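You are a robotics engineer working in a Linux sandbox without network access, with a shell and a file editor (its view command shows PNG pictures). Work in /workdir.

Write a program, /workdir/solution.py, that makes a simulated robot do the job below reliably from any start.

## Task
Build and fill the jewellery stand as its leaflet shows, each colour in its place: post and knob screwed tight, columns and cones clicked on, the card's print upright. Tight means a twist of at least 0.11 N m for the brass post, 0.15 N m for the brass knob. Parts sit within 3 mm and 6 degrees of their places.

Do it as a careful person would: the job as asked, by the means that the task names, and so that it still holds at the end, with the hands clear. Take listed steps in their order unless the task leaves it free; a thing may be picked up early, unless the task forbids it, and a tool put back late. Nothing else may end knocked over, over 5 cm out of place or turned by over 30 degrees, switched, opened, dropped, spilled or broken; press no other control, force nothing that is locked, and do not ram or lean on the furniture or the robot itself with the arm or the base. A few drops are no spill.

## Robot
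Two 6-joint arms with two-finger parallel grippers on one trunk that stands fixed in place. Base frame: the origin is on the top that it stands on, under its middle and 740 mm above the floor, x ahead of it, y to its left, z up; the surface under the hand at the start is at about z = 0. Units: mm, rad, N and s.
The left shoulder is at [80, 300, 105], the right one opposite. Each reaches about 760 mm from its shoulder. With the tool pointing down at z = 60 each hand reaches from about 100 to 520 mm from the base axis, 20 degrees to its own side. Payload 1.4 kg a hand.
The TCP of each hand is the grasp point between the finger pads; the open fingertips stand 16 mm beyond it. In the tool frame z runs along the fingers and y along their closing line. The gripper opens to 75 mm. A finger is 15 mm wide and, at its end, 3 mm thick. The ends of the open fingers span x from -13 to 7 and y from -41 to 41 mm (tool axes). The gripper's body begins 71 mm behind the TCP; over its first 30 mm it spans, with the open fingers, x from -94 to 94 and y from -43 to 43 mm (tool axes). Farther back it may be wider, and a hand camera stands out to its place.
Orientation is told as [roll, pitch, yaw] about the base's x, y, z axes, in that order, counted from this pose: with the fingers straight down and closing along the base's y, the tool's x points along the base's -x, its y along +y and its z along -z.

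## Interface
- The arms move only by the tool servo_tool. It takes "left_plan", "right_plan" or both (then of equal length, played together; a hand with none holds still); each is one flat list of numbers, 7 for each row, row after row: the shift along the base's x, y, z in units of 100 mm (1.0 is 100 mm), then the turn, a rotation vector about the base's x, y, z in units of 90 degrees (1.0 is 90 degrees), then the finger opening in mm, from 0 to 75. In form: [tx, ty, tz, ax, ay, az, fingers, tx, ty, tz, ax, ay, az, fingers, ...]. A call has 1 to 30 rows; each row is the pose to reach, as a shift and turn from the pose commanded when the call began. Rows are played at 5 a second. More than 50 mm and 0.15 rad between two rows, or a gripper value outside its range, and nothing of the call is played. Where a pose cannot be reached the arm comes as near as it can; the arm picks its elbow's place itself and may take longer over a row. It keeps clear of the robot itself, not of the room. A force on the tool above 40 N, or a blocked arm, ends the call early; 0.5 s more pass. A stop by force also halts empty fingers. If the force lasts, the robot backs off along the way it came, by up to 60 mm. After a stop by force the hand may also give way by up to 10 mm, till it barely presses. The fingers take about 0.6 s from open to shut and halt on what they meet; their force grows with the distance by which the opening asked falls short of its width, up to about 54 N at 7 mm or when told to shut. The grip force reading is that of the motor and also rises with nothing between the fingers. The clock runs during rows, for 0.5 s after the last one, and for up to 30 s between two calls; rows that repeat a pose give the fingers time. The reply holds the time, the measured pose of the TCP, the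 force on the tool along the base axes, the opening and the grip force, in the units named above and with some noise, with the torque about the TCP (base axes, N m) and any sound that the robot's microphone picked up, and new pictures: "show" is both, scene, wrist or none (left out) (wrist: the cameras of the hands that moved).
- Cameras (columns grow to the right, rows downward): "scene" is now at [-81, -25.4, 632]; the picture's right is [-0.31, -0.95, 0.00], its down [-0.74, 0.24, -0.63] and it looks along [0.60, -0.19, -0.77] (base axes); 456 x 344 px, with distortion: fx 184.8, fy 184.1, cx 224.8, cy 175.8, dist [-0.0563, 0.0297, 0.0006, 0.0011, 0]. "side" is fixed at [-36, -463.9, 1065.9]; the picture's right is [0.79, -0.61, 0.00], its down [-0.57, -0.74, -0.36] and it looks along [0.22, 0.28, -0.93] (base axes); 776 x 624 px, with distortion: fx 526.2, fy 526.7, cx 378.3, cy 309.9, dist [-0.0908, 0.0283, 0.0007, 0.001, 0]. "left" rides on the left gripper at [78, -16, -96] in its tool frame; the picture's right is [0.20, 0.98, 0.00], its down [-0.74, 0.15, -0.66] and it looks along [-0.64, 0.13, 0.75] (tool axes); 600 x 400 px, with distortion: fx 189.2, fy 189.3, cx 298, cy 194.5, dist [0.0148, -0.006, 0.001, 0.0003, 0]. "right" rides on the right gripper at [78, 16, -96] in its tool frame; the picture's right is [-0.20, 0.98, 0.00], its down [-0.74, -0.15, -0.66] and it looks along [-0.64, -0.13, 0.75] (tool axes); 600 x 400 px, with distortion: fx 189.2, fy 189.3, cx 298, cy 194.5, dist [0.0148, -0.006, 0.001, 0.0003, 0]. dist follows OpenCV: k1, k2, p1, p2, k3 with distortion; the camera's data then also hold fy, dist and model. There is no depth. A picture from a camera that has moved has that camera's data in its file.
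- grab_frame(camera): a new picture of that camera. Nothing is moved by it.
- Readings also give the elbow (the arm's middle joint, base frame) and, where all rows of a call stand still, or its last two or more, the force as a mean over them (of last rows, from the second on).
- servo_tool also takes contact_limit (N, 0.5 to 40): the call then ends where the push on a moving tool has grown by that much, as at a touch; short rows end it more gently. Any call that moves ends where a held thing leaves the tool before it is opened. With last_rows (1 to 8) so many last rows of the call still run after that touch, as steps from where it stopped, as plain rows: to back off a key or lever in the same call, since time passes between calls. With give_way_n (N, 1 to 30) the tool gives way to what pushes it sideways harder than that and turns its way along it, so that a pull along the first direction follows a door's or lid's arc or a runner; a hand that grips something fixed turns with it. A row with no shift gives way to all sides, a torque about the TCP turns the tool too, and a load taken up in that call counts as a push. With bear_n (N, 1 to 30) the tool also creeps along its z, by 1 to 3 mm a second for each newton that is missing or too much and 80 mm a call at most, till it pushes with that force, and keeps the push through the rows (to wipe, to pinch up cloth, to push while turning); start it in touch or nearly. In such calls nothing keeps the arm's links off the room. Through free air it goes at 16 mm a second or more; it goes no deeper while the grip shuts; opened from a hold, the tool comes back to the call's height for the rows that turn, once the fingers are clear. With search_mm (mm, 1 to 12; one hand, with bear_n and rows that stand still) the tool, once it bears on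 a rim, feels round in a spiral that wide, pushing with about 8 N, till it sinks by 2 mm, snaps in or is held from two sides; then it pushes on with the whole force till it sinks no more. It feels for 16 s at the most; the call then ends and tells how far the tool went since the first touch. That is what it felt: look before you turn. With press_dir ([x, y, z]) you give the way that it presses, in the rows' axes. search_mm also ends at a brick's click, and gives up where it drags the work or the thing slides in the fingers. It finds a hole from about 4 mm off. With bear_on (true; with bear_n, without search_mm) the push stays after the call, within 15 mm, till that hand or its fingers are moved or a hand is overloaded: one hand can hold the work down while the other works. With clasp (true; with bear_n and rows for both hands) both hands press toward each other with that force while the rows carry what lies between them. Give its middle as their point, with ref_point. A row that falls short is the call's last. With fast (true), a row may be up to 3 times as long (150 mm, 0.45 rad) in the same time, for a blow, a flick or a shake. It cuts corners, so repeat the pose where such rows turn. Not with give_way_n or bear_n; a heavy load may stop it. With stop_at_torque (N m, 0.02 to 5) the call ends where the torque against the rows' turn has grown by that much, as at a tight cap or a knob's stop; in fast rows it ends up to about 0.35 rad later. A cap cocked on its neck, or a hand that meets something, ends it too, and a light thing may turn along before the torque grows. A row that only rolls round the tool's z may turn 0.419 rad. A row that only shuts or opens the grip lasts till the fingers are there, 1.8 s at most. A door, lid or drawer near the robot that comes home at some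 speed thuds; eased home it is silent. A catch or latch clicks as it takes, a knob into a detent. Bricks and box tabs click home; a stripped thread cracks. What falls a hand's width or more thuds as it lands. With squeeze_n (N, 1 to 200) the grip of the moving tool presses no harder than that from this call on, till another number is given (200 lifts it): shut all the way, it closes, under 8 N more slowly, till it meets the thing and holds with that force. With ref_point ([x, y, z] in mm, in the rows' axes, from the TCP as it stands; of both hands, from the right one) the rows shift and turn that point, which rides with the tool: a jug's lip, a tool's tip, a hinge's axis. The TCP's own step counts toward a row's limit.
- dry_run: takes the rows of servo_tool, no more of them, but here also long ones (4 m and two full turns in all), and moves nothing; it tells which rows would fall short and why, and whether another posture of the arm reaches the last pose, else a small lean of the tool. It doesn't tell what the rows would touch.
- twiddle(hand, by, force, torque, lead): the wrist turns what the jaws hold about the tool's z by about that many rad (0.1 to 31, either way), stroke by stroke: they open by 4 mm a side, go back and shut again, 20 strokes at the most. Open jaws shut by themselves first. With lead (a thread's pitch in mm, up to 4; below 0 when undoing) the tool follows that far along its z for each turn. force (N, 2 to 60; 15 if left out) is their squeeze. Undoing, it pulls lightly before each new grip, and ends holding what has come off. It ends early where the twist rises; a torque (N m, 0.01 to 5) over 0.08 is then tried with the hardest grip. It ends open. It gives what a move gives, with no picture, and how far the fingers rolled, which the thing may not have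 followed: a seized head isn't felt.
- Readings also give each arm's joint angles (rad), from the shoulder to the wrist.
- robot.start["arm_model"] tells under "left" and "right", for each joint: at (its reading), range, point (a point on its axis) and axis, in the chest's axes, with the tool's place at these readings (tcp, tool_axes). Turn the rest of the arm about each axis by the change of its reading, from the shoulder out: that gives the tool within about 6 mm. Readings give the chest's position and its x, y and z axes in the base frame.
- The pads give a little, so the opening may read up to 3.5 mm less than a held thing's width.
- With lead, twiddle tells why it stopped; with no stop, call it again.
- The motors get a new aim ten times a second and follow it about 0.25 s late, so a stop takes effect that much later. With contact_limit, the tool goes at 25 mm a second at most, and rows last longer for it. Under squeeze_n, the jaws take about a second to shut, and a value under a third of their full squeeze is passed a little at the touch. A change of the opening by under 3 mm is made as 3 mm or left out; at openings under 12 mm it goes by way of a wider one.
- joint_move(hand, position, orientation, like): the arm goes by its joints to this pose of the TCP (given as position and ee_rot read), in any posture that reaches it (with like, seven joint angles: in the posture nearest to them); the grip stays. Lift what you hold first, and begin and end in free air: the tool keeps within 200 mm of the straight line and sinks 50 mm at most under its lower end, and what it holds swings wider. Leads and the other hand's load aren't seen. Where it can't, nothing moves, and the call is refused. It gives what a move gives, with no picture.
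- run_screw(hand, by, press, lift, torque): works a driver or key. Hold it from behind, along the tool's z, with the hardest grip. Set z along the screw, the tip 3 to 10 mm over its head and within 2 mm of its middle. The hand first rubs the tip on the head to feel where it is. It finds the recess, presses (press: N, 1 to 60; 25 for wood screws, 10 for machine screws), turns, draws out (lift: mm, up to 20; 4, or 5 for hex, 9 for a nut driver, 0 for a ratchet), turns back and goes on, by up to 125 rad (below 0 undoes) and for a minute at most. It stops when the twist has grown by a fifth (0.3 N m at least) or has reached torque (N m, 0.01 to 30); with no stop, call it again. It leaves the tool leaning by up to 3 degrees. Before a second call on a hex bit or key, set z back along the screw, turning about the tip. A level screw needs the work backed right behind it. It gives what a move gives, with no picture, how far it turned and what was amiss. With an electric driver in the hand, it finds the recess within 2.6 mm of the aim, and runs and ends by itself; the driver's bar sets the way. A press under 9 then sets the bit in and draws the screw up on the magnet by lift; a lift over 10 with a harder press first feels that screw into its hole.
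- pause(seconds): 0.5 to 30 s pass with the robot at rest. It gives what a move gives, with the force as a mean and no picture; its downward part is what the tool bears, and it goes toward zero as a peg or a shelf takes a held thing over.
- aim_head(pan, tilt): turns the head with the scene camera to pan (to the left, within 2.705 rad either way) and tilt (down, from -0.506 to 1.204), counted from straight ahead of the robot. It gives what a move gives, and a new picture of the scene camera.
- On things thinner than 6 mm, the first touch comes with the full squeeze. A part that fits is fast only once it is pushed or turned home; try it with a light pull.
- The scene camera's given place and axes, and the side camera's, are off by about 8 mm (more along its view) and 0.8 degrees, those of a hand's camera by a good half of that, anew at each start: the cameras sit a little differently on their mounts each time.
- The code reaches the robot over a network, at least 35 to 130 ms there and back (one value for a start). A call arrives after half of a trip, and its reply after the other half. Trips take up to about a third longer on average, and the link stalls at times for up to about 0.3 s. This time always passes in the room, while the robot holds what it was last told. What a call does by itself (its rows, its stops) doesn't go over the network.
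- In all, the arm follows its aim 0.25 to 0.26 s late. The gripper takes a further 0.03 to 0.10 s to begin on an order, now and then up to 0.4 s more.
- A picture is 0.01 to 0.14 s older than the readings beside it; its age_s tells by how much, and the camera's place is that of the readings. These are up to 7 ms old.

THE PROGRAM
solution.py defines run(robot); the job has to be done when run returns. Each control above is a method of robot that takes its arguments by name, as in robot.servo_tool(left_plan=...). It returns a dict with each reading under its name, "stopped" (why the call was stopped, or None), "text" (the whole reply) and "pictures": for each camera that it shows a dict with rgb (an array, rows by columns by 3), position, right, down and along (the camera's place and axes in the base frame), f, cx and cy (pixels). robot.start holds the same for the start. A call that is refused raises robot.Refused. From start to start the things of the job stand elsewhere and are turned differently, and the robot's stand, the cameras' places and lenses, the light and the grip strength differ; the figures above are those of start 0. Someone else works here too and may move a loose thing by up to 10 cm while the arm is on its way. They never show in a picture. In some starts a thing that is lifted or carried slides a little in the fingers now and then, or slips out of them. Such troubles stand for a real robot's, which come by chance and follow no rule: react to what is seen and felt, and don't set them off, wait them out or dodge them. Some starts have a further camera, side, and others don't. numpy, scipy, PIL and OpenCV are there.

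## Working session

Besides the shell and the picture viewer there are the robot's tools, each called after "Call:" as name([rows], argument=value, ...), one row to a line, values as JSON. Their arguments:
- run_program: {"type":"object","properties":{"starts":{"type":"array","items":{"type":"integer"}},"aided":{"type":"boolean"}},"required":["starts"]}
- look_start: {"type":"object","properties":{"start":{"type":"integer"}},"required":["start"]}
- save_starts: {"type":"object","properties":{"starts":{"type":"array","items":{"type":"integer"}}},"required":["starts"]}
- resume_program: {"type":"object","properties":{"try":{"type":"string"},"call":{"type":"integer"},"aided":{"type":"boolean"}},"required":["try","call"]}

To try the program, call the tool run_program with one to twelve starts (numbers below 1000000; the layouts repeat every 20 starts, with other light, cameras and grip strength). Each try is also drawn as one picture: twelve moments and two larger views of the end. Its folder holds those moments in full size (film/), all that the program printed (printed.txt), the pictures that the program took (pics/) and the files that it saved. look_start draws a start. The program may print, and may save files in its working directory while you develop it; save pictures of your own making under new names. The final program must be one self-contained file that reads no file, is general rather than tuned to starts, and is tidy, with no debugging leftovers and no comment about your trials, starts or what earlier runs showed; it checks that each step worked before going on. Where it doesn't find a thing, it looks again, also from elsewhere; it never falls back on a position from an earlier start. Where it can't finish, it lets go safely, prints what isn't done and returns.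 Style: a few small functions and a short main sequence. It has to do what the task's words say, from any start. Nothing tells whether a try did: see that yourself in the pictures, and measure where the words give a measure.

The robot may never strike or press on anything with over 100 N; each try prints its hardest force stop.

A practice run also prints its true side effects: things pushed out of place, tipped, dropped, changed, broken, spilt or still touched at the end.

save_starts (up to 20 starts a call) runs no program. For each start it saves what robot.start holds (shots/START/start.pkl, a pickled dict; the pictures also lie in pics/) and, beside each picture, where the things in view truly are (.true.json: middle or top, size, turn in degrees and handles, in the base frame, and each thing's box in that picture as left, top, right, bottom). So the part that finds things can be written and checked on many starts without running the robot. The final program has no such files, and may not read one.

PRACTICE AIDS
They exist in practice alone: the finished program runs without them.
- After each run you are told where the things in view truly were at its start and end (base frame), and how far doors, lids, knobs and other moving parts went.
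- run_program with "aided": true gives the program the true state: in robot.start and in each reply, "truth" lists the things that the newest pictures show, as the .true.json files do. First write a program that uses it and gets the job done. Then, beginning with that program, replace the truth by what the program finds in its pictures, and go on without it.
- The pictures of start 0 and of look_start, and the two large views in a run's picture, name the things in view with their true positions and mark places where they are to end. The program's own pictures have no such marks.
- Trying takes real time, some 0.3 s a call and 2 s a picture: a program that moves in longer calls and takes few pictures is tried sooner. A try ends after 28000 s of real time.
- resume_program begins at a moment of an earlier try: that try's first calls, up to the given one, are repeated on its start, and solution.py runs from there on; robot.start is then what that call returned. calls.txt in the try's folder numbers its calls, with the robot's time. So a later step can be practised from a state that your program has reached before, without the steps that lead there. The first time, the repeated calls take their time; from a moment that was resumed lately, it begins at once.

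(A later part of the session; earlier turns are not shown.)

```bash
cd /workdir && cat src/g_hand.py src/z_main.py
```

```text
# ---------------------------------------------------------------- taking and letting go

class Grip:
    """How a kind of part is held.

    The pads meet it at this height, where it is width thick, and the fingertips go depth below that.
    The fingers come to it with this opening. If it has fallen over, they take it at its waist.
    """

    def __init__(self, height, depth, width, opening, waist=0.0):
        self.height, self.depth, self.width, self.opening, self.waist = height, depth, width, opening, waist

    def tool(self, foot, yaw, lean):
        """The tool's pose on a part that stands at foot; higher, if the hand would meet the table."""
        R = hand_axes(yaw, lean)
        pad = UP * (16 - (self.depth - 6 * abs(np.sin(lean))) / np.cos(lean))
        return foot + UP * max(self.height, HEADROOM + R[2] @ pad - underside(R)) - R @ pad, R


GRIPS = {POST: Grip(87.5, 14, 21.3, 50, 50), DISH: Grip(10, 8, 72, 75, 9), KNOB: Grip(24, 13, 25, 45, 24),
         COLUMN: Grip(50, 16, 49.4, 75, 40), BANGLE: Grip(8, 6.5, 70, 75, 8), CONE: Grip(22, 8.5, 13.4, 40, 5),
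         RING: Grip(5, 3.8, 23, 42, 5), CARD: Grip(36, 10, 3, 24)}
CONE_NECK = Grip(33, 8.5, 13, 40)    # where the hand cannot get lower, close to its own shoulder
LEANS = np.arange(-9, 9) * 0.1
HEADROOM = 7.0     # mm that the gripper's body stays above the table
BEST_LEAN = 0.2    # puts the fingertips straight under the wrist, so that pressing does not bend it


def underside(R):
    """How high the lowest point of the gripper's body and the camera is above the TCP, at these tool axes."""
    return min(R[2] @ vec(-94, 0, -61), R[2] @ vec(78, 0, -103) - 25)


def grip_for(thing):
    """The grip on a thing as it stands or lies, and the foot that this grip counts from."""
    grip = GRIPS[thing.shape]
    if not thing.fallen:
        cramped = thing.shape is CONE and np.linalg.norm(thing.pose[0] - FEET["right"]) < 110
        return CONE_NECK if cramped else grip, thing.pose[0]
    waist, (radii, levels) = apply(thing.pose, UP * grip.waist), thing.shape.profile.T
    height, width = waist[2] - thing.bottom, 2 * np.interp(grip.waist, levels, radii)
    return Grip(height, min(height - 1.5, 12), width, grip.opening), waist - UP * height


def yaws_for(thing):
    """The yaws at which the fingers can close on a thing: across a card, or across the axis of a part that lies."""
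    if thing.shape is CARD:
        return yaw_of(thing.pose[1]) + vec(0, np.pi)
    if thing.fallen and thing.tilt < np.pi - 0.25:
        return np.arctan2(*thing.pose[1][1::-1, 2]) + vec(0, np.pi)
    return np.radians(np.arange(0, 360, 15))


def rise_over(thing):
    """How far the hand has to be above its grip on a thing for the fingertips to be level with the top."""
    grip = grip_for(thing)[0]
    return thing.top - thing.bottom - grip.height + grip.depth


def costs_on(cell, arm, thing, poses, rise):
    """The stance costs of tool poses on a thing; the thing and what it rests on are no obstacles."""
    grip, foot = grip_for(thing)
    obstacles = [other for other in cell.things() if other.distance(foot) > 5]
    return stance_costs(arm, poses, rise, grip.opening, obstacles)


def upright_lean(held):
    """The tool's lean at which the held part is upright."""
    return np.arctan2(-held.pose[1][0, 2], -held.pose[1][2, 2])


def resting_lean(held):
    """The lean that rests the held part on the table as near to upright as the hand allows, and the tilt that is left."""
    leans, points = np.r_[upright_lean(held), np.arange(-1, 1.2, 0.04)], held.balls[:, :3]
    free = [lean for lean, R in zip(leans, hand_axes(0, leans))
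            if underside(R) > (points @ R[2]).min() + 4 and abs(lean) < 1.2]
    return min(((lean, abs(wrap(lean - leans[0]))) for lean in free), key=lambda option: option[1], default=(0.0, np.pi))


def grips_on(cell, arm, thing, rise):
    """All tool poses that grip a thing, and their costs by lean and yaw. One that has fallen has to be turned up by them."""
    grip, foot = grip_for(thing)
    poses = [grip.tool(foot, yaw, lean) for lean in LEANS for yaw in yaws_for(thing)]
    costs = costs_on(cell, arm, thing, poses, rise)
    if thing.fallen or grip.height < 15:
        costs += [100 * (position[2] + underside(R) < foot[2] + HEADROOM + 0.1) for position, R in poses]
    if thing.fallen:
        costs += [25 * resting_lean(thing.carried(inverse(pose)))[1] for pose in poses]
    return poses, costs.reshape(len(LEANS), -1) + 3 * np.abs(LEANS - BEST_LEAN)[:, None]


def tool_for(held, seat, yaw):
    """The tool pose, heading about along yaw, that stands the held part upright on a seat."""
    R = hand_axes(yaw, upright_lean(held))
    R = rot(np.cross(R @ held.pose[1][:, 2], seat[1][:, 2])) @ R
    if held.shape is CARD:
        R = about(2, wrap(2 * (yaw_of(seat[1]) - yaw_of(R @ held.pose[1]))) / 2) @ R
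    return seat[0] - R @ held.pose[0], R


def ways_to_stand(cell, seat, rise):
    """The tool poses that stand the held part on a seat, the best first."""
    thing = cell.arm.held.at(seat)
    poses = [tool_for(cell.arm.held, seat, yaw) for yaw in yaws_for(thing)]
    return ranked(poses, costs_on(cell, cell.arm, thing, poses, rise))


def sight_held(cell, view):
    """Finds how the part sits in the hand. Returns how far it has slid in the fingers, and how well it was seen."""
    arm = view.arm
    tool = compose(view.pose, inverse(arm.mount))
    axes = np.kron(np.eye(2), tool[1])
    near, far = (axes @ spread(1.5 * k, 0.5, 1.5 * k, 0.012, 0.03 * k, 0.012) @ axes.T for k in (1, 3))
    fit = Fit(view, [arm.gripped], tool, near, cell.things())
    sunk = (0, 14, 28) if fit.share < 0.8 and arm.held.shape in (POST, COLUMN, CONE) else (0,)
    wide = max((locate(view, [arm.gripped], lifted(tool, -depth), far, cell.things()) for depth in sunk),
               key=lambda other: other.share * other.matched[0])
    slid = wide.share > max(0.6, fit.share + 0.15) and wide.matched[0] > fit.matched[0] + 8
    keep("held", view, pieces=[arm.gripped], pose=tool, doubt=near, others=cell.things()) #D
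    say("  held", fit.matched, fit.open, axes.T @ fit.change * SC, "SLID" * int(slid), wide.matched, axes.T @ difference(wide.pose, tool) * SC, "w", arm.width) #D
    if slid or fit.matched[0] > 10:
        arm.held = arm.gripped.carried(compose(inverse(tool), (wide if slid else fit).pose))
    if slid:
        arm.gripped = arm.held
    return slid * np.linalg.norm(wide.pose[0] - tool[0]), (wide if slid else fit).share


def close_in(cell, part, piece, stance):
    """Goes by sight to just above the grip on a piece, and returns that grip."""
    arm, (yaw, lean) = cell.arm, heading(stance[1])
    for doubt in (6, 2, 2, 2):
        before = part.pose[0]
        if not cell.sight(arm.view(), part, doubt, min(doubt, 3)):
            raise Trouble(f"the {piece.name} is not where it was")
        thing, steady = piece.carried(part.pose), doubt == 2 and np.linalg.norm(part.pose[0] - before) < 3.5
        grip, foot = grip_for(thing)
        stance = grip.tool(foot, min(yaws_for(thing), key=lambda other: abs(wrap(other - yaw))), lean)
        arm.slide(over(stance, rise_over(thing) + 4), pace=10, show="none" if steady else "wrist")
        if steady:
            break
    arm.settle(over(stance, rise_over(thing) + 4), within=float(np.clip((grip.opening - grip.width) / 6, 0.6, 1.2)))
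    return stance


def go_down(arm, part, piece, stance, on_floor):
    """Lowers the open fingers round a piece. Beside a flat one they feel for the floor, which corrects its place."""
    thing = piece.carried(part.pose)
    grip = grip_for(thing)[0]
    if on_floor and grip.height < 16:
        felt = arm.sink(stance, np.arange(rise_over(thing), -20, -3)) + grip.height - grip.depth
        say("  floor %.1f" % felt) #D
        if felt > 10:
            raise Trouble(f"the fingers do not get down beside the {piece.name}")
        ray = unit(apply(stance, arm.mount[0]) - thing.middle)
        shift = felt * (UP + level(ray) * ray[2] / (ray[2] ** 2 + 0.06))
        stance, part.pose = ((pose[0] + shift, pose[1]) for pose in (stance, part.pose))
    else:
        arm.slide(stance, pace=6, touch=True)
    if arm.miss(stance)[2] < grip.depth:
        arm.settle(stance, within=2)
    say("  down", arm.miss(stance) @ stance[1], brief(arm.reply, arm.side)) #D
    if arm.miss(stance)[2] > 4:
        raise Trouble(f"the fingers do not get down beside the {piece.name}")


def grasp(cell, part, piece):
    """Shuts the fingers on a piece and lifts it."""
    arm, thing = cell.arm, piece.carried(part.pose)
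    grip, (position, R) = grip_for(thing)[0], thing.carried(inverse(arm.pose)).pose
    arm.grip(0, squeeze_n=200)
    if thing.shape is CONE and not thing.fallen and arm.width > grip.width + 6:    # the fingertips are on its foot
        arm.grip(grip.opening)
        arm.slide(lifted(arm.pose, 4), pace=6)
        arm.grip(0)
    say("  shut", brief(arm.reply, arm.side)) #D
    if not max(grip.width - 4.5, 0.8) < arm.width < grip.width + 2:
        arm.grip(grip.opening)
        raise Trouble(f"the fingers have not got the {piece.name}")
    arm.held = arm.gripped = piece.at((position * [1, 0, 1], about(1, np.arctan2(R[0, 2], R[2, 2]))))
    arm.origin, arm.clicked = thing.pose, False
    cell.take(part, piece)
    cell.withdraw(show="wrist")


def make_room(cell, thing):
    """Sets aside the nearest loose part that stands close by a fallen thing; tells whether there was one."""
    options = [(part.things()[0].distance(thing.middle), part, step) for part in cell.loose for step in leaflet_steps()
               if part.found and part.pieces[0].name == step.piece.name and not part.things()[0].fallen]
    gap, part, step = min(options, key=lambda option: option[0], default=(np.inf, None, None))
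    say("room", gap, step and step.piece.name) #D
    if gap < 70:
        pick(cell, step, part)
        if cell.arm.held:
            set_aside(cell)
    return gap < 70


def pick(cell, step, part):
    """Takes up the part for a step, if possible with a grip that also suits its place.

    One that had fallen over, or that hangs by a poor grip, is stood on the table instead.
    """
    arm, piece = cell.arm, part.piece(step.piece.name)
    thing, on_place = piece.carried(part.pose), part is cell.part_at(step.piece)
    rise = max(rise_over(thing) + 10, step.rise * on_place)
    poses, costs = grips_on(cell, arm, thing, rise)
    if arm is cell.right and not thing.fallen:
        later = grips_on(cell, arm, step.piece.carried(cell.gauge.base), step.rise)[1]
        costs += np.minimum(later.min(1, keepdims=True), 30)
    say("pick", piece.name, arm.side, thing.pose[0], "tilt %.2f" % thing.tilt, "cost %.1f" % costs.min(), "t%.0f" % arm.reply["time"]) #D
    if costs.min() >= 100:
        if thing.fallen and make_room(cell, thing):
            return
        part.lose()
    arm.opening = GRIPS[piece.shape].opening
    stance = close_in(cell, part, piece, cell.reach(ranked(poses, costs.ravel()), rise, show="wrist"))
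    go_down(arm, part, piece, stance, not on_place)
    grasp(cell, part, piece)
    slid, seen = sight_held(cell, arm.view())
    if thing.fallen or (part.dropped and seen < 0.4):
        set_aside(cell)
        cell.loose[0].dropped = True
    elif slid > 15 and thing.bottom < 5 and not part.pieces:
        put_down(cell, level(thing.pose[0]), heading(stance[1])[0])


def lower(arm, stance, top, bottom):
    """Lowers the held part, in small steps near these two heights above a pose. Returns the height at which it touches."""
    heights = [height for height in np.arange(top - 3, bottom - 10, -3.0) if not bottom + 8 < height < top - 13]
    return arm.sink(stance, heights, arm.held.pose[0], 2.5 if arm.held.shape is POST else 3.5)


def let_go(cell):
    """Opens the hand on a part that stands, and lifts it clear."""
    arm = cell.arm
    arm.relax()
    part = cell.give_back(arm)
    arm.grip(GRIPS[part.pieces[0].shape].opening)
    cell.withdraw(show="wrist")


def resting_pose(held, spot, yaw):
    """The tool pose that rests the held part on a spot of the table."""
    R = hand_axes(yaw, resting_lean(held)[0])
    thing = held.carried((np.zeros(3), R))
    return spot - level(thing.middle) - UP * thing.bottom, R


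def put_down(cell, spot, yaw):
    """Lowers the held part onto the table, and lets go of it."""
    arm, stance = cell.arm, resting_pose(cell.arm.held, spot, yaw)
    arm.sink(stance, np.arange(11, -17, -3), arm.held.middle)
    cell.hover = max(cell.hover, arm.held.carried(arm.pose).top + 20)
    let_go(cell)


def set_aside(cell):
    """Stands the held part on a free spot of the table that is handy for the right arm.

    If this grip cannot turn it far enough up, it is laid crosswise, where the hand can take it either way round.
    """
    arm, things, held = cell.arm, cell.things(), cell.arm.held
    spots = np.array(list(itertools.product(np.arange(80, 460, 15), np.arange(-600, 120, 15), [0.0])))
    gaps = np.min([thing.distance(spots + UP * 5) - 30 * thing.fallen for thing in things], 0) - held.shape.radius
    strain = sum(np.abs(np.linalg.norm(spots - each.foot, axis=1) - 290) ** 2 for each in {arm, cell.right}) / 100
    costs = strain + 4 * np.maximum(45 - gaps, 0) + np.linalg.norm(spots - arm.pose[0], axis=1) / 10 + 1e4 * (gaps < 12)
    say("aside", held.name, arm.side, spots[np.argmin(costs)], "gap %.0f" % gaps[np.argmin(costs)], "lean %.2f left %.2f" % resting_lean(held)) #D

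    def stances(spot):
        turns = np.radians((90, 270) if resting_lean(held)[1] > 0.7 else np.arange(0, 360, 15))
        poses = [resting_pose(held, spot, yaw) for yaw in np.arctan2(*(spot - arm.foot)[1::-1]) + turns]
        return ranked(poses, stance_costs(arm, poses, 25, GRIPS[held.shape].opening, things))[:3]

    stance = cell.reach((pose for spot in ranked(spots, costs / 100) for pose in stances(spot)), 25, show="wrist")
    sight_held(cell, arm.view())
    put_down(cell, level(apply(stance, held.middle)), heading(stance[1])[0])


# ---------------------------------------------------------------- the job

def back_off(cell):
    """Stops pushing, notices a part that has slipped out or clicked on, opens a hand without a loose part, and lifts it."""
    arm = cell.arm
    arm.relax()
    if arm.held and (arm.clicked or arm.width < 0.8):
        say("DROPPED", arm.held.name, arm.pose[0], arm.clicked) #D
        cell.give_back(arm, dropped=not arm.clicked)
    if not arm.held and arm.opening == 0:
        arm.grip(min(arm.width + 20, 75))
    cell.withdraw()


def recover(cell):
    """After trouble, gets the hand clear, makes sure of the base and sets down what the hand holds."""
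    arm = cell.arm
    arm.shunned += [arm.stance] if arm.stance else []
    back_off(cell)
    if arm is cell.right and cell.gauge.base:
        cell.check_base()
    if arm.held and arm.held.shape is not CARD:
        set_aside(cell)


def persist(cell, action, *arguments, attempts=7):
    """Does an action, and again after trouble."""
    for attempt in range(attempts):
        try:
            if attempt:
                recover(cell)
            return action(cell, *arguments)
        except (Trouble, ValueError, cell.robot.Refused) as trouble:    # a pose out of reach can end in a ValueError
            say("TROUBLE", repr(trouble)[:300], "t%.0f" % cell.arm.reply["time"]) #D
            reason = str(trouble)
            print(f"Setback at {cell.arm.reply['time']:.0f} s: {reason}.")
    raise Trouble(reason)


def finish(cell):
    """Leaves the hands empty and clear of the work."""
    back_off(cell)
    if cell.arm.held:
        set_aside(cell)
    cell.park()


def run(robot):
    cell, steps = Cell(robot), leaflet_steps()
    try:
        persist(cell, Cell.survey, attempts=3)
        while steps:
            persist(cell, assemble, steps[0])
            steps.pop(0)
    except Trouble as trouble:
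        print(f"Stopped: {trouble}. Not done: {', '.join(step.piece.name for step in steps)}.")
    with contextlib.suppress(Trouble):
        persist(cell, finish, attempts=3)
    say("END", len(steps), "t%.0f" % cell.arm.reply["time"], "cpu %.0f" % __import__("time").process_time()) #D
```

```bash
cd /workdir && cat src/h_steps.py
```

```text
# ---------------------------------------------------------------- the leaflet's steps

THREAD, CLICK = "thread", "click"
PUSHES = (15, 21, 27, 33)    # N, tried in turn till a part clicks
# Where to try, forward and to the left, till a part goes onto its peg.
NUDGES = [(0, 0), (0, 0), (-1.5, 0), (1.5, 0), (0, 1.5), (0, -1.5), (0, 0), (-3, 0), (3, 0),
          (-1.5, 2), (1.5, -2), (1.5, 2), (-1.5, -2), (-4.5, 0), (4.5, 0)]
# How much nearer to the camera than their outlines show the parts are when held.
NEARER = {"post": 1.2, "dish": 0.5, "knob": 2.5, "cone": -0.5, "card": 1, "red bangle": 0.8, "blue bangle": 1.2,
          "yellow bangle": 0.2, "white bangle": -0.6, "green bangle": 1.6, "purple bangle": 1.1,
          "gold ring": -1.2, "pink ring": -1.2, "teal ring": -1.2}
# How far a bangle that lies in its place seems off by its outline: away from the camera, and to the left.
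SEEMS_OFF = {"red bangle": (0.4, 0), "blue bangle": (1, 0), "yellow bangle": (0.3, -0.6), "white bangle": (0.2, -0.2),
             "green bangle": (0.7, 0), "purple bangle": (1, 0)}


class Step:
    """A part and its place on the base.

    peg is the height of what it goes over there, and rest how high it stays till its fastening is made.
    """

    def __init__(self, name, place, peg, rest=0.0, fastening=None):
        self.piece = next(part.piece(name) for part in kit() if part.piece(name)).at((place, EYE))
        self.peg, self.rise, self.rest, self.fastening = peg, peg + 12, rest, fastening
        self.play = {BANGLE: 1.8, RING: 4.4}.get(self.piece.shape, 2.5)    # mm that it may seem off; a cone centres a ring
        self.offsets, self.weights = [], []    # how far aside it has been seen since it was put, and how well
        self.lead = np.zeros(3)    # how far aside it is aimed

    @property
    def off(self):
        return np.average(self.offsets, 0, self.weights) if self.offsets else np.zeros(3)


def leaflet_steps():
    steps = [Step("post", POST_PLACE, 11.4, 3.9, THREAD), Step("dish", POST_PLACE + UP * 90.3, 16),
             Step("knob", POST_PLACE + UP * 92.6, 11.3, 6, THREAD)]
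    steps += [Step("column", place, 21, 3, CLICK) for place in COLUMN_PLACES]
    for height, colours in ((0, ("red", "blue")), (16, ("yellow", "white")), (32, ("green", "purple"))):
        steps += [Step(colour + " bangle", place + UP * height, 81.5 - height)
                  for colour, place in zip(colours, COLUMN_PLACES)]
    steps += [Step("cone", place, 10, 2.5, CLICK) for place in CONE_PLACES]
    steps += [Step(colour + " ring", place + UP * 10.5, 33.5) for colour, place in zip(("gold", "pink", "teal"), CONE_PLACES)]
    return steps + [Step("card", CARD_PLACE, 11)]


def fetch(cell, step):
    """Gets the part into the right hand, by way of the table if its first grip does not suit its place.

    Returns the tool poses that put it there.
    """
    for _ in range(10):
        if not cell.arm.held:
            pick(cell, step, cell.find(step.piece.name))
            continue
        stances = cell.arm is cell.right and ways_to_stand(cell, compose(cell.gauge.base, step.piece.pose), step.rise)
        if stances and not (step.fastening and abs(heading(stances[0][1])[1] - BEST_LEAN) > 0.45):
            return stances
        set_aside(cell)
    raise Trouble(f"no grip on the {step.piece.name} suits its place")


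def shifted(stance, forward_left):
    return stance[0] + about(2, heading(stance[1])[0]) @ vec(*forward_left, 0), stance[1]


def aim(cell, step, stance):
    """Corrects the tool pose that has the held part on its place, from the newest picture of both."""
    arm = cell.right
    view = arm.view()
    base = cell.sight_base(view, [arm.held.carried(arm.pose)])
    if not base:
        raise Trouble("the base is not where it was")
    sight_held(cell, view)
    stance = tool_for(arm.held, compose((base[0] + step.lead, base[1]), step.piece.pose), heading(stance[1])[0])
    return shifted(stance, (NEARER.get(arm.held.name, 0), 0))


def stance_below(arm, stance):
    """The pose, shifted sideways to where the held part is."""
    return stance[0] + level(arm.miss(stance, arm.held.pose[0])), stance[1]


def engage(cell, step, stance):
    """Lowers the held part by sight, and here and there round that aim, till it goes onto its peg. Returns that pose."""
    arm = cell.right
    tried = stance = aim(cell, step, stance)
    for nudge in NUDGES:
        arm.slide(lifted(tried, step.peg + 5), pace=8, show="wrist")
        stance = aim(cell, step, stance)
        tried = shifted(stance, nudge)
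        arm.settle(lifted(tried, step.peg + 4), arm.held.pose[0])
        height = lower(arm, tried, step.peg, step.rest)
        say("  peck", nudge, "at", arm.miss(stance, arm.held.pose[0]) @ about(2, heading(stance[1])[0]), "depth %.1f" % (step.peg - height), brief(arm.reply)) #D
        if arm.clicked or height < step.rest + min(0.5 * (step.peg - step.rest), 4):
            off = arm.miss(aim(cell, step, stance), arm.held.pose[0])
            say("  engaged", off @ about(2, heading(stance[1])[0])) #D
            if arm.clicked or np.linalg.norm(level(off)) < 5:
                return stance_below(arm, stance)
    raise Trouble(f"the {step.piece.name} does not go on")


def lay(cell, step, stance):
    """Lowers the held hoop over its cone or column. A bangle is centred by the mean of the looks from above and below."""
    arm = cell.right
    arm.slide(lifted(aim(cell, step, stance), step.peg + 4), pace=8, show="wrist")
    stance = aim(cell, step, stance)
    arm.settle(lifted(stance, step.peg + 3), arm.held.pose[0], 1.5)
    height = lower(arm, stance, step.peg, 0)
    say("  laid", arm.miss(stance, arm.held.pose[0]), brief(arm.reply)) #D
    if height > 8:
        raise Trouble(f"the {step.piece.name} does not go down")
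    if step.piece.shape is BANGLE:
        arm.slide(lifted(stance, height + 3), pace=8, show="wrist")
        change = difference(aim(cell, step, stance), stance)
        say("  second", change[:3] @ about(2, heading(stance[1])[0]), "felt %.1f" % height, "yaw %.2f" % (heading(stance[1])[0] - yaw_of(cell.gauge.base[1]))) #D
        stance = lifted(nudged(stance, change * [1, 1, 0, 1, 1, 1] / 2), height + 2)
        arm.settle(stance, arm.held.pose[0], 1.5)
        arm.trim(stance, arm.held.pose[0])
        say("  centred", arm.miss(stance, arm.held.pose[0]), brief(arm.reply)) #D


def slot_in(cell, step, stance):
    """Dips the held card's far corner into the slot, draws it against the slot's end, and there levels and lowers it."""
    arm, dip = cell.right, about(1, 0.12)
    stance = aim(cell, step, stance)
    for sideways in (0, 0, 1.5, -1.5, 0, 3, -3):
        arm.slide(lifted(stance, step.peg + 8), pace=8, show="wrist")
        stance, foot = aim(cell, step, stance), arm.held.pose[0]
        dipped = shifted(compose(stance, (foot - dip @ foot, dip)), (-5, sideways))
        arm.settle(lifted(dipped, step.peg + 7), foot)
        height = arm.sink(dipped, (15, 12, 9, 6), foot)
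        say("  dipped", arm.miss(stance, foot) @ about(2, heading(stance[1])[0]), brief(arm.reply)) #D
        if height < 10:
            arm.slide(lifted(shifted(dipped, (11, -sideways)), 6), pace=3, touch=True)
            say("  drawn", arm.miss(stance, foot) @ about(2, heading(stance[1])[0]), brief(arm.reply)) #D
            arm.slide(lifted(shifted(stance, (5, 0)), 0.5), pace=3, touch=True)
            say("  levelled", arm.miss(stance, foot) @ about(2, heading(stance[1])[0]), brief(arm.reply)) #D
            height = lower(arm, shifted(stance_below(arm, stance), (-1, 0)), 3, 0)
            say("  slotted", arm.miss(stance, foot) @ about(2, heading(stance[1])[0]), brief(arm.reply)) #D
        if height < 6.5:
            arm.relax()
            return arm.grip(6)    # the loose fingers steady it
    raise Trouble("the card does not go into its slot")


def click_on(arm, stance):
    """Presses the held part down, harder and harder, till it is heard to click or withstands a light pull."""
    foot = arm.held.pose[0]
    for force in PUSHES:
        if not arm.clicked:
            arm.exert(arm.joints_for(stance), point=foot, force=force)
            say("  press", force, arm.miss(stance, foot), brief(arm.reply)) #D
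    if not arm.clicked:
        arm.exert(arm.joints_for(stance), point=foot, force=-10)
        say("  pull", arm.miss(stance, foot), brief(arm.reply)) #D
        if arm.miss(stance, foot)[2] > 3:
            raise Trouble(f"the {arm.held.name} does not click on")
        arm.clicked = True


def put(cell, step):
    """Fetches the part and leaves it on its place, or on its thread."""
    stances = fetch(cell, step)
    say("put", step.piece.name, "t%.0f" % cell.right.reply["time"]) #D
    stance = cell.reach(stances, step.rise, PUSHES[-2] * (step.fastening == CLICK), show="wrist")
    if step.fastening == CLICK:
        click_on(cell.right, engage(cell, step, stance))
    else:
        {BANGLE: lay, RING: lay, CARD: slot_in}.get(step.piece.shape, engage)(cell, step, stance)
    let_go(cell)


def sight_placed(cell, step, view):
    """The fit of a part about its place in a view, or None if it is not to be seen there."""
    base = cell.sight_base(view, [step.piece.carried(cell.gauge.base)])
    if not base:
        return None
    sideways, upward = (2, 0.4) if step.piece.shape in (BANGLE, RING) else (0.5, 3)
    doubt = spread(sideways, sideways, upward, 0.01, 0.01, 0.02)
    fit = locate(view, [step.piece.at(ORIGIN)], compose(base, step.piece.pose), doubt, [t.carried(base) for t in cell.built])
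    say("  placed", step.piece.name, fit.matched, fit.open, np.kron(np.eye(2), base[1]).T @ fit.change * SC) #D
    keep("placed", view, pieces=[step.piece.at(ORIGIN)], pose=compose(base, step.piece.pose), doubt=doubt, others=[t.carried(base) for t in cell.built]) #D
    return fit if fit.share > 0.4 and fit.matched[0] > 12 else None


def read_print(view, pose):
    """How much the lines slant on a card that stands about at this pose, and how high its red title appears."""
    slant, z, x = np.meshgrid(np.arange(-0.2, 0.21, 0.01), np.arange(14, 48, 0.5), np.arange(-24, 25), indexing="ij")
    face = apply(pose, np.stack([x, 0 * x - 1.5, z + slant * x], -1))
    lines = np.log(sample(view.rgb, view.project(face)) + 10).mean(2)
    best = np.diff(lines[..., 1]).std(1).argmax()
    redness = lines[best] @ vec(1, -1.4, 0.4)
    return slant[best, 0, 0], z[0, np.convolve(redness - redness.min(), np.ones(13), "same").argmax(), 0]


def card_in_slot(cell, step, view):
    """Whether a view from the front shows the card between the slot's rails, with its print level and upright."""
    base = cell.sight_base(view, [step.piece.carried(cell.gauge.base)])
    if not base or (apply(inverse(base), view.pose[0]) - CARD_PLACE)[1] > -50:
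        return False
    near, far = ([CARD_PLACE + (x, y, z) for x in range(-15, 16, 3)] for y, z in ((-6.8, 7), (5, 11)))
    near, far = (sample(view.likeness("brass"), view.project(apply(base, rail))).mean() for rail in (near, far))
    slant, title = read_print(view, compose(base, step.piece.pose))
    say("  rails", near, far, "slant %.2f" % slant, "title", title) #D
    if near - far < 0.4:
        return False
    cell.part_at(step.piece).pin(compose(base, (CARD_PLACE + vec(35 * slant, 0, 30 * abs(slant)), about(1, -slant))))
    return abs(slant) < 0.06 and abs(title - CARD_TITLE) < 2.6


def in_place(cell, step, raised=0.0):
    """Whether the part stands on its place, or no more than raised above it. It looks from elsewhere before it says no."""
    spot = apply(cell.gauge.base, step.piece.pose[0])
    for turn in (None, 0.5, -0.5):
        view = cell.right.view() if turn is None else cell.look(cell.right, spot, turn, 0.3, spot[2] + 170)
        if step.piece.shape is CARD:
            if card_in_slot(cell, step, view):
                return True
        elif fit := sight_placed(cell, step, view):
            facing = about(2, np.arctan2(*(spot - view.pose[0])[1::-1]))
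            step.offsets.append(level(fit.change[:3]) - facing @ vec(*SEEMS_OFF.get(step.piece.name, (0, 0)), 0))
            step.weights.append(fit.matched[0])
            if np.linalg.norm(step.off) + 0.6 / len(step.offsets) < step.play and -3.5 < fit.change[2] < raised + 2.7:
                return True
    return False


def widest_stroke(cell, thing):
    """The lean and the yaws, in clockwise order, of the widest turn that the hand can make round a thing."""
    arm, foot, strokes = cell.right, thing.pose[0], []
    yaws = np.arctan2(*(foot - arm.foot)[1::-1]) + np.arange(1.65, -1.66, -0.1)
    for lean in (0, 0.1, 0.2, 0.3):
        costs = costs_on(cell, arm, thing, [GRIPS[thing.shape].tool(foot, yaw, lean) for yaw in yaws], 0)
        barred = np.r_[-1, np.flatnonzero(costs >= 100), len(yaws)]
        widest = np.argmax(np.diff(barred))
        strokes.append((lean, yaws[barred[widest] + 1:barred[widest + 1]]))
    return max(strokes, key=lambda stroke: len(stroke[1]))


def withstands_twist(arm):
    """Twists the gripped part on in small turns; tells whether it took well over the twist asked for plus the friction."""
    arm.relax()
    arm.grip(0, squeeze_n=200)
    (position, R), twists = arm.pose, []
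    while len(twists) < 16 and all(0.16 < twist < 0.42 for twist in twists):
        before = arm.q[5] #D
        q = arm.joints_for((position, about(2, heading(arm.pose[1])[0] - heading(R)[0]) @ R))
        twists.append(arm.exert(np.r_[q[:5], arm.q[5] - arm.bias[5]], torque=0.7)[arm.side + "_moment"][2])
        say("  twist", "%.0f" % ((arm.q[5] - before) * 1e3), brief(arm.reply)) #D
    return twists[-1] >= 0.42 or min(twists) > 0.16 and np.mean(twists[-8:]) > 0.27


def tighten(cell, step):
    """Screws down the part that stands on its thread, stroke by stroke, till it is tight."""
    arm, grip = cell.right, GRIPS[step.piece.shape]
    thing = step.piece.carried(lifted(cell.gauge.base, step.rest))
    lean, yaws = widest_stroke(cell, thing)
    say("tighten", step.piece.name, lean, len(yaws), "t%.0f" % arm.reply["time"]) #D
    if len(yaws) < 8:
        raise Trouble(f"there is no room to turn the {thing.name}")

    def stroke(foot):
        return arm.joints_for(stacked([grip.tool(foot, yaw, lean) for yaw in yaws]))

    foot, rise, arm.opening = thing.pose[0], rise_over(thing) + 6, grip.opening
    poses, costs = grips_on(cell, arm, thing, rise)
    arm.slide(cell.reach(ranked(poses, costs.ravel()), rise), pace=10)
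    for _ in range(900 // len(yaws)):
        arm.follow(stroke(foot)[np.argmin(np.abs(stroke(foot) - arm.q).sum(1))::-1], show="wrist")
        fit = sight_placed(cell, step, arm.view())
        foot = fit.pose[0] if fit else foot
        arm.settle(grip.tool(foot, yaws[0], lean), within=1.2)
        arm.grip(0, squeeze_n=28)
        if abs(arm.width - grip.width) > 4.5:
            arm.grip(grip.opening)
            raise Trouble(f"the fingers have not got the {thing.name}")
        stopped = arm.follow(stroke(foot - UP * 1.5)[1:], touch=True, stop_at_torque=0.15)["stopped"]
        say("  stroke", arm.miss(grip.tool(foot, heading(arm.pose[1])[0], lean)), "%.2f" % (yaws[0] - heading(arm.pose[1])[0]), brief(arm.reply)) #D
        tight = (stopped or not fit or fit.change[2] < 1.2) and withstands_twist(arm)
        arm.relax()
        arm.grip(grip.opening)
        if tight:
            return cell.withdraw(show="wrist")
    raise Trouble(f"the {thing.name} does not get tight")


def assemble(cell, step):
    """Does one step of the leaflet, or what an earlier attempt has left of it."""
    loose, part = step.rest * (step.fastening == THREAD), cell.part_at(step.piece)
    if not (part and (part.fast or in_place(cell, step, loose))):
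        step.offsets, step.weights = [], []
        put(cell, step)
        if not in_place(cell, step, loose):
            step.play, step.lead = step.play + 0.15, np.clip(step.lead - step.off / 2, -1.5, 1.5)
            raise Trouble(f"the {step.piece.name} is not on its place")
    if step.fastening == THREAD:
        tighten(cell, step)
        cell.part_at(step.piece).fast = True
        if not in_place(cell, step):
            raise Trouble(f"the {step.piece.name} is not screwed right down")
    cell.loose.remove(cell.part_at(step.piece))
    cell.built.append(step.piece)
```

```bash
cd /workdir && cat src/f_cell.py; cat ed.py; cat build.sh; ls runs/040 runs/040/*; cat runs/040/*/printed.txt | cut -c1-420
```

```text
# ---------------------------------------------------------------- the workplace

TABLE = (vec(0, -800), vec(660, 360))
LOOKOUTS = [vec(x, y, 0) for y in (-630, -460, -280, -100, 60, 220) for x in (170, 340, 510)]
# Looks for calibration, as turn, lean and height of the camera.
ROUND_THE_BASE = [(0, 0.3, 300), (-0.9, 0.15, 250), (-1.4, 0.35, 230), (0, 0, 240), (1.4, 0.35, 230), (0.8, 0.15, 250)]
ROUND_THE_BANGLES = [(0, 0.3, 320), (-0.9, 0.3, 260), (0.9, 0.3, 260), (0, 0.15, 220)]


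def surroundings():
    """The robot's own parts, and what lies beyond the table's sides."""
    things = [Thing("mast", Lathe([(45, 0), (45, 50), (25, 50), (25, 600)]), "black")]
    for foot in FEET.values():
        things += [Thing("plate", Block(72, 200, 0, 4), None, foot),
                   Thing("shoulder", Lathe([(42, 0), (42, 130)]), "black", foot)]
    return things + [Thing("room", Block(900, 100, 0, 600), None, (400, y, 0)) for y in (495, -930)]


def cap_at_foot(view, column):
    """Whether a column is fitted the wrong way round, so that its brass cap shows where its foot is to be."""
    face = apply(column.pose, list(itertools.product((-8, 0, 8), (-8, 0, 8), [0])))
    facing = unit(column.pose[0] - view.pose[0]) @ column.pose[1][:, 2] > 0.3
    return facing and sample(view.likeness("brass"), view.project(face)).mean() > 0.2


class Cell:
    """What is known of the table: the base with what is built on it, the loose parts and the fixtures."""

    def __init__(self, robot):
        self.robot, self.left, self.right = robot, Arm(robot, "left"), Arm(robot, "right")
        self.built, self.loose, self.fixtures = bare_base(), kit(), surroundings()
        self.gauge, self.arm = Gauge([self.right, self.left]), self.left
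        self.hover = 0.0    # the height from which the working hand has come down

    def things(self, without=None):
        stand = [piece.carried(self.gauge.base) for piece in self.built] if self.gauge.base else []
        return stand + [thing for part in self.loose if part is not without for thing in part.things()] + self.fixtures

    def part_at(self, piece):
        """The loose part that was last seen about the place of this piece of the stand, if any."""
        spot = apply(self.gauge.base, piece.pose[0])
        return next((part for part in self.loose if part.piece(piece.name) and part.pose
                     and np.linalg.norm(level(part.pose[0] - spot)) < 15), None)

    def take(self, part, piece):
        part.pieces.remove(piece)
        if not part.pieces:
            self.loose.remove(part)

    def give_back(self, arm, dropped=False):
        """Counts the part that an arm held as loose again: where it stands, or about where it has fallen."""
        thing = arm.held.carried(arm.pose)
        dropped = dropped or bool(thing.tilt > 0.15)
        position = level(thing.middle) if dropped else thing.pose[0]
        part = Part(thing.at(ORIGIN), pose=(position, about(2, yaw_of(thing.pose[1]))))
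        part.origin, part.dropped, part.found, part.fast, arm.held = arm.origin, dropped, not dropped, arm.clicked, None
        self.loose.insert(0, part)
        return part

    # ------------------------------------------------------------ moving

    def arm_for(self, spot):
        return self.left if spot[1] > 0 and np.linalg.norm(spot - self.right.foot) > 450 else self.right

    def use(self, arm):
        """Makes this arm the working one. The other, whose stops have reset both aims, goes out of its way."""
        if arm is not self.arm:
            self.park()
            arm.note(self.arm.reply)
            arm.forget_aim()
        self.arm = arm

    def park(self):
        yaw = 0.2 if self.arm is self.left else -1.0
        self.reach([(self.arm.foot + about(2, yaw) @ vec(260, 0, 215), hand_axes(yaw, 0.5))])

    def way_to(self, stance, rise, force):
        """The corners of a way to rise above a tool pose, and what speaks against it; 100 rules it out.

        There has to be room to go down from there and to press with this force, if possible with some to spare.
        """
        arm = self.arm
        near = [thing.top for part in self.loose for thing in part.things()
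                if min(np.linalg.norm(thing.pose[0] - pose[0]) for pose in (stance, arm.pose)) < 280]
        for ceiling in (max(near, default=0) + 12, 185):
            corners, lack = route(arm, over(stance, rise), self.things(), ceiling)
            for spare in (6, 0) if lack < 100 else ():
                inward = stance[0] - spare * unit(level(stance[0] - arm.foot)), stance[1]
                beyond = list(arm.joints_for(stacked([over(inward, rise), inward])))
                beyond += [arm.straining(beyond[-1], arm.held.pose[0], force)] if force else []
                if arm.can_go(corners, beyond):
                    return corners, max(lack, 0) + 3 * (6 - spare)
        return None, 100

    def reach(self, stances, rise=0.0, force=0.0, **options):
        """Travels to rise above the first of these tool poses that is open to the robot, and returns that pose."""
        ways, self.hover = [], 0.0
        for stance in itertools.islice(stances, 300):
            ways.append((stance, *self.way_to(stance, rise, force)))
            if ways[-1][2] < 8 or sum(way[2] < 100 for way in ways) > 25:
                break
        stance, corners, cost = min(ways, key=lambda way: way[2] // 4, default=(None, None, 100))
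        if cost >= 100:
            raise Trouble("the arm finds no way")
        say("  reach", [w[0] is stance for w in ways].index(True), "lack %.0f" % cost, stance[0], "yaw %.2f lean %.2f" % heading(stance[1]), "top %.0f" % forward(np.array(corners))[0][:, 2].max()) #D
        self.arm.follow(corners, **options)
        self.arm.stance, self.hover = stance, stance[0][2] + rise
        return stance

    def withdraw(self, **options):
        """Lifts the hand back to the height from which it came down, straight if it can."""
        arm, top = self.arm, over(self.arm.pose, max(self.hover - self.arm.pose[0][2], 0))
        straight = leeway(arm.joints_for(top)) > 0
        arm.follow(arm.line(top) if straight else [raised(arm, arm.pose, self.hover)], pace=10, **options)

    def look(self, arm, spot, turn=0.0, lean=0.15, height=280.0):
        self.use(arm)
        self.reach(viewpoints(arm, spot, self.things(), turn, lean, height), show="wrist")
        return arm.view()

    # ------------------------------------------------------------ the base

    def guess_base(self):
        """Finds the base roughly with the head's camera, and returns that view."""
        for pan in (-0.3, -0.7, 0.1):
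            view = View(self.robot.aim_head(pan=pan, tilt=0.95)["pictures"]["scene"])
            poses = scan(view, self.built[0], *TABLE, np.radians(np.arange(-138, -41, 6))) + [self.gauge.base]
            fits = [locate(view, self.built, pose, spread(45, 45, 1e-3, 1e-5, 1e-5, 0.1)) for pose in poses if pose]
            best = max(fits, key=lambda fit: fit.matched.sum(), default=None)
            if best and best.share > 0.4:
                say("  guess", best.pose[0], best.matched.sum(), best.open.sum()) #D
                self.gauge.guess_base(best.pose)
                return view
        raise Trouble("the base is not in sight")

    def find_leaflet(self, view):
        leaflet = Thing("leaflet", LEAFLET, "light", (0, 0, 137), about(2, -np.pi / 2) @ about(0, np.pi / 3))
        poses = scan(view, leaflet, vec(450, -500), vec(800, 100), np.radians([-9, -6, -3, 0, 3, 6, 9]), 2)
        fits = [Fit(view, [leaflet.at(ORIGIN)], pose, spread(10, 10, 3, 0.01, 0.02, 0.05)) for pose in poses]
        self.fixtures += [leaflet.at(fit.pose) for fit in fits if fit.share > 0.6][:1]

    def sight_base(self, view, others=()):
        """The base's pose as the view shows it, judged by the pieces that have no play."""
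        firm = [piece for piece in self.built if piece.shape not in (DISH, KNOB, BANGLE, RING, CARD)]
        cover = [piece.carried(self.gauge.base) for piece in self.built if piece not in firm]
        return self.gauge.measure(view, firm, cover + list(others))

    def check_base(self):
        """Makes sure of the base's place, and finds it anew if it has been moved."""
        for turn in (0, 0.7, -0.7):
            if self.sight_base(self.look(self.right, self.gauge.base[0], turn, 0.3, 320)):
                return
            self.park()
            self.guess_base()
        raise Trouble("the base is not in sight")

    # ------------------------------------------------------------ the loose parts

    def survey(self):
        """Calibrates the right arm on the base and the left one on the bangles, and finds the loose parts."""
        for arm in (self.right, self.left):
            arm.follow([raised(arm, arm.pose, 200)])
        self.find_leaflet(self.guess_base())
        unseen = Thing("unseen parts", Block(640, 1160, 0, 90), None, (360, -200, 0))
        self.fixtures.append(unseen)
        try:
            views = [self.look(self.right, self.gauge.base[0], *angle) for angle in ROUND_THE_BASE]
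            views += [self.look(self.right, vec(x, y, 0), height=320)
                      for x, y in ((170, -430), (300, -630), (480, -480), (320, 20))]
        finally:
            self.fixtures.remove(unseen)
        self.right.fit_mount(views)
        if sum(bool(self.sight_base(view)) for view in views[:len(ROUND_THE_BASE)]) < 4:
            raise Trouble("the right arm could not be calibrated")
        self.search(views)
        bangles = [part for part in self.loose if part.found and part.pieces[0].shape is BANGLE]
        views = [self.look(self.left, vec(320, 50, 0), *angle) for angle in ROUND_THE_BANGLES]
        views += [self.look(self.left, vec(x, y, 0), height=300) for x, y in ((180, 120), (450, 180))]
        self.left.fit_mount(views)
        for view, part in itertools.product(views, bangles):
            self.gauge.measure(view, part.pieces, self.things(part), part.pose)
        self.search(views)

    def standing(self, view, part):
        """Fits of a part that stands on the table, at the places where the view seems to show it."""
        first = part.pieces[0]
        yaws = np.radians(np.arange(0, 360, 10)) if isinstance(first.shape, Block) else np.zeros(1)
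        for (position, R), turn in itertools.product(scan(view, first, *TABLE, yaws[:18]), yaws[::18]):
            pose = (position, about(2, turn) @ R)
            yield Fit(view, part.pieces, pose, spread(4, 4, 1, 0.004, 0.004, 0.08), self.things(part))

    def tumbled(self, view, part):
        """Fits of a part where it was before, and where it may stand, lie or lean on the table or on the base."""
        piece, others, base = part.pieces[0], self.things(part), self.gauge.base[0][:2]
        slab, steady = self.built[0].carried(self.gauge.base), [0] + TILTS.get(piece.shape, [])
        for pose in filter(None, (part.origin, part.pose)):
            thing = piece.at(pose)
            fit = locate(view, [piece], pose, thing.doubt(4, 1.5, 0.03 * thing.fallen + 0.004, 0.08), others)
            fit.weight = 1 if min(abs(thing.tilt - tilt) for tilt in steady) < 0.15 else 0.85
            yield fit
        for tilt, floor in itertools.product(steady + ASLANT.get(piece.shape, []), (0, TOP)):
            corners = (base - [110, 165], base + [110, 165]) if floor else TABLE
            yaws = np.linspace(0, 2 * np.pi, max(12, int(piece.shape.height / 3)) if 0 < tilt < 3 else 1, endpoint=False)
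            for pose in scan(view, piece.resting(tilt, floor), *corners, yaws, 3):
                for slack in (0.03, 0.01) if tilt in steady else (0.2, 0.08):
                    fit = Fit(view, [piece], pose, piece.at(pose).doubt(4, 1.5, slack * bool(tilt) + 0.004, 0.15), others)
                    pose = lifted(fit.pose, floor - piece.at(fit.pose).bottom)
                fit.weight = 1 if tilt in steady else 0.85
                if not floor or slab.distance(level(piece.at(pose).middle) + UP * TOP) < 3:
                    yield fit

    def credible(self, view, part, fit):
        """Whether a fit shows enough of a part, at a place where there is room for it and it was not sought in vain."""
        thing, others = part.pieces[0].at(fit.pose), self.things(part)
        if fit.share < 0.55 or sum(np.linalg.norm(fit.pose[0] - phantom) < 20 for phantom in part.phantoms) > 1:
            return False
        off_table = (np.clip(thing.middle[:2], *TABLE) != thing.middle[:2]).any()
        if off_table or (thing.shape is COLUMN and cap_at_foot(view, thing)):
            return False
        room = min(other.distance(level(thing.middle) + UP * (thing.bottom + 4)) for other in others if other.tint)
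        return room > (1 if part.dropped else min(thing.shape.radius, 35) - 8) and share_in_view(view, thing, others) > 0.4

    def evidence(self, views, part, fit):
        """What speaks for a fit. A part that was dropped has to fit all the views."""
        if not part.dropped:
            return fit.evidence
        doubt = part.pieces[0].at(fit.pose).doubt(2, 1, 0.03, 0.06)
        return fit.weight * sum(Fit(view, part.pieces, fit.pose, doubt, self.things(part)).evidence for view in views)

    def search(self, views, parts=None):
        """Looks in these views for these parts, or for all whose place is unknown."""
        for view in views:
            view.pose = view.arm.camera_at(view)
            keep("search", view, things=self.things()) #D
        for part in parts or [part for part in self.loose if not part.found]:
            sightings = self.tumbled if part.dropped else self.standing
            fits = [fit for view in views for fit in sightings(view, part) if self.credible(view, part, fit)]
            scores = [self.evidence(views, part, fit) for fit in fits]
            for view in views:
                view.maps.clear()
            part.found = max(scores, default=0) > 0.5 * np.sqrt(part.pieces[0].shape.radius * part.pieces[0].shape.height)
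            if part.found:
                part.pose = fits[np.argmax(scores)].pose
                say("  found", part.pieces[0].name, part.pose[0], [(round(e), round(f.share, 2), round(np.degrees(part.pieces[0].at(f.pose).tilt)), round(np.linalg.norm(f.pose[0] - part.pose[0]))) for e, f in sorted(zip(scores, fits), key=lambda f: -f[0])[:6]]) #D

    def sight(self, view, part, doubt, upward):
        """Corrects a part's pose, known within so many mm sideways and upward, from a view; tells whether it was there."""
        if part.pinned:
            return True
        thing = part.things()[0]
        tilt, turn = (0.04, 0.08) if thing.fallen else (0.004, doubt / 200)
        fit = locate(view, part.pieces, part.pose, thing.doubt(doubt, upward, tilt, turn), self.things(part))
        if doubt < 10 or fit.share < 0.4: say("  sight", part.pieces[0].name, fit.matched, fit.open, fit.change * SC) #D
        if doubt < 10 or fit.share < 0.4: keep("sight", view, pieces=part.pieces, pose=part.pose, doubt=doubt, others=self.things(part)) #D
        if fit.share < 0.4:
            part.lose()
        else:
            part.pose = fit.pose
        return part.found

    def review(self, view):
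        """Brings the loose parts up to date from a view."""
        for part in self.loose:
            if part.found and np.linalg.norm(part.pose[0] - view.pose[0]) < 430:
                if share_in_view(view, part.things()[0], self.things(part)) > 0.6:
                    self.sight(view, part, 10, 1.5)
        if not all(part.found for part in self.loose):
            self.search([view])

    def confirm(self, part, name):
        """Looks at a part where it was seen, from two sides if it was dropped; tells whether it is there."""
        spot = part.piece(name).carried(part.pose).middle
        arm, foot = self.arm_for(spot), part.piece(name).carried(part.pose).pose[0]
        if part.dropped:
            height = 160 + part.pieces[0].shape.height
            self.search([self.look(arm, spot, turn, height=height) for turn in (0.7, -0.7)], [part])
            part.phantoms += [part.pose[0]] * (not part.found)
        else:
            self.review(self.look(arm, foot, 0.8 * (len(part.phantoms) % 2)))
        return part.found and np.linalg.norm(part.piece(name).carried(part.pose).middle - spot) < 25

    def find(self, name):
        """A loose part with a piece of this name, just seen by the arm that is to take it."""
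        parts = [part for part in self.loose if part.piece(name)]
        parts = [part for part in parts if part.dropped] or parts
        last = next((part.pose for part in parts if part.pose), self.arm.pose)[0]
        spots = [level(part.origin[0]) for part in parts if part.dropped and part.origin] + [level(last)]
        spots += sorted(LOOKOUTS, key=lambda spot: np.linalg.norm(spot - last))
        for turn, lookout in itertools.product((0, 0.8), spots):
            if not any(part.found for part in parts):
                self.review(self.look(self.arm_for(lookout), lookout, turn))
            for _ in range(3):
                part = next((part for part in parts if part.found), None)
                if part and self.confirm(part, name):
                    return part
        for part in parts:
            part.phantoms.clear()
            part.dropped = len(part.pieces) == 1
        raise Trouble(f"the {name} is not to be found")
def sub(p, a, b):
    s=open(p).read()
    assert s.count(a) == 1, (p, s.count(a), a)
    open(p,'w').write(s.replace(a,b))
def between(p, a, b, new):
    s=open(p).read(); i=s.index(a); j=s.index(b, i) if b else len(s)
    open(p,'w').write(s[:i]+new+s[j:])
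#!/bin/bash
# usage: build.sh [body]   (default: src/z_main.py)
cd /workdir
cat src/[a-y]_*.py > lib.py
cat lib.py ${1:-src/z_main.py} > solution.py
python3 -m py_compile solution.pyls: cannot access 'runs/040': No such file or directory
ls: cannot access 'runs/040/*': No such file or directory
cat: 'runs/040/*/printed.txt': No such file or directory
```

```bash
cd /workdir && ls runs | tail -5; ls -d runs/040* ; cat runs/040*/printed.txt | cut -c1-420; cat sp.py | head -40
```

```text
039_start192
039_start195
039_start196
039_start199
040_start196
runs/040_start196
in 170 True
[102.19983495   4.48637986  36.39670571] [-1.4080283   0.17018371  1.97624679  1.00639438  0.29951029  1.5408297 ]
70 [102.   4.  70.] [-2.95  0.3 ] True left hand would fall short: row 30 (row 30: joint 4 at its end (1 is at the shoulder); short by 14.0 mm and 4.887 rad; another posture of the arm reaches the last pose)
90 [102.   4.  90.] [-2.95  0.3 ] True left hand would fall short: row 30 (row 30: joint 4 at its end (1 is at the shoulder); short by 13.0 mm and 4.904 rad; another posture of the arm reaches the last pose)
110 [102.   4. 110.] [-2.95  0.3 ] True left hand would fall short: row 30 (row 30: joint 4 at its end (1 is at the shoulder); short by 13.0 mm and 4.904 rad; another posture of the arm reaches the last pose)
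130 [102.   4. 130.] [-2.95  0.3 ] True left hand would fall short: row 30 (row 30: joint 4 at its end (1 is at the shoulder); short by 13.0 mm and 4.904 rad; another posture of the arm reaches the last pose)
150 [102.   4. 150.] [-2.95  0.3 ] True left hand would fall short: row 30 (row 30: joint 4 at its end (1 is at the shoulder); short by 13.0 mm and 4.904 rad; another posture of the arm reaches the last pose)
170 [102.   4. 170.] [-2.95  0.3 ] True left hand would fall short: row 30 (row 30: joint 4 at its end (1 is at the shoulder); short by 13.0 mm and 4.922 rad; another posture of the arm reaches the last pose)
190 [102.   4. 190.] [-2.95  0.31] True left hand would fall short: row 30 (row 30: joint 4 at its end (1 is at the shoulder); short by 13.0 mm and 4.904 rad; another posture of the arm reaches the last pose)
210 [102.   4. 210.] [-2.94  0.31] True left hand would fall short: row 30 (row 30: joint 4 at its end (1 is at the shoulder); short by 13.0 mm and 4.904 rad; another posture of the arm reaches the last pose)
shift 0 True
shift 45 True
shift 90 True
shift 135 True
shift 180 False
shift 225 False
shift 270 True
shift 315 True
import json,numpy as np,itertools
from final_039 import *
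def spots_for(k,margin,name='red bangle'):
    th={}
    for cam in ('scene','left','right','side'):
        try: th.update({(t['name'],tuple(t['centre'])):t for t in json.load(open(f'shots/{k}/pics/000_{cam}.true.json'))['things']})
        except FileNotFoundError: pass
    things=surroundings(); held=None
    for t in th.values():
        c=vec(*t['centre'][:2],0)
        if t['name']==name: held=c; continue
        if 'bangle' in t['name'] and 'column' not in t['name']: things.append(Thing(t['name'],BANGLE,'x',c))
        elif t['name'].endswith('ring'): things.append(Thing(t['name'],RING,'x',c))
        elif t['name']=='marble base': things.append(Thing('slab',SLAB,'x',c,about(2,np.radians(t['yaw']))))
    spots = np.array(list(itertools.product(np.arange(80, 460, 15), np.arange(-600, 120, 15), [0.0])))
    gaps = np.min([thing.distance(spots + UP * 5) - margin*(thing.name=='mast') for thing in things], 0) - 35
    strain = sum(np.abs(np.linalg.norm(spots - f, axis=1) - 290) ** 2 for f in FEET.values()) / 100
    costs = strain + 4 * np.maximum(45 - gaps, 0) + np.linalg.norm(spots - held, axis=1) / 10 + 1e4 * (gaps < 12)
    i=np.argmin(costs); return spots[i][:2].astype(int).tolist(),int(gaps[i])
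for k in range(20): print(k,[spots_for(k,m) for m in (0,15,30)])
```

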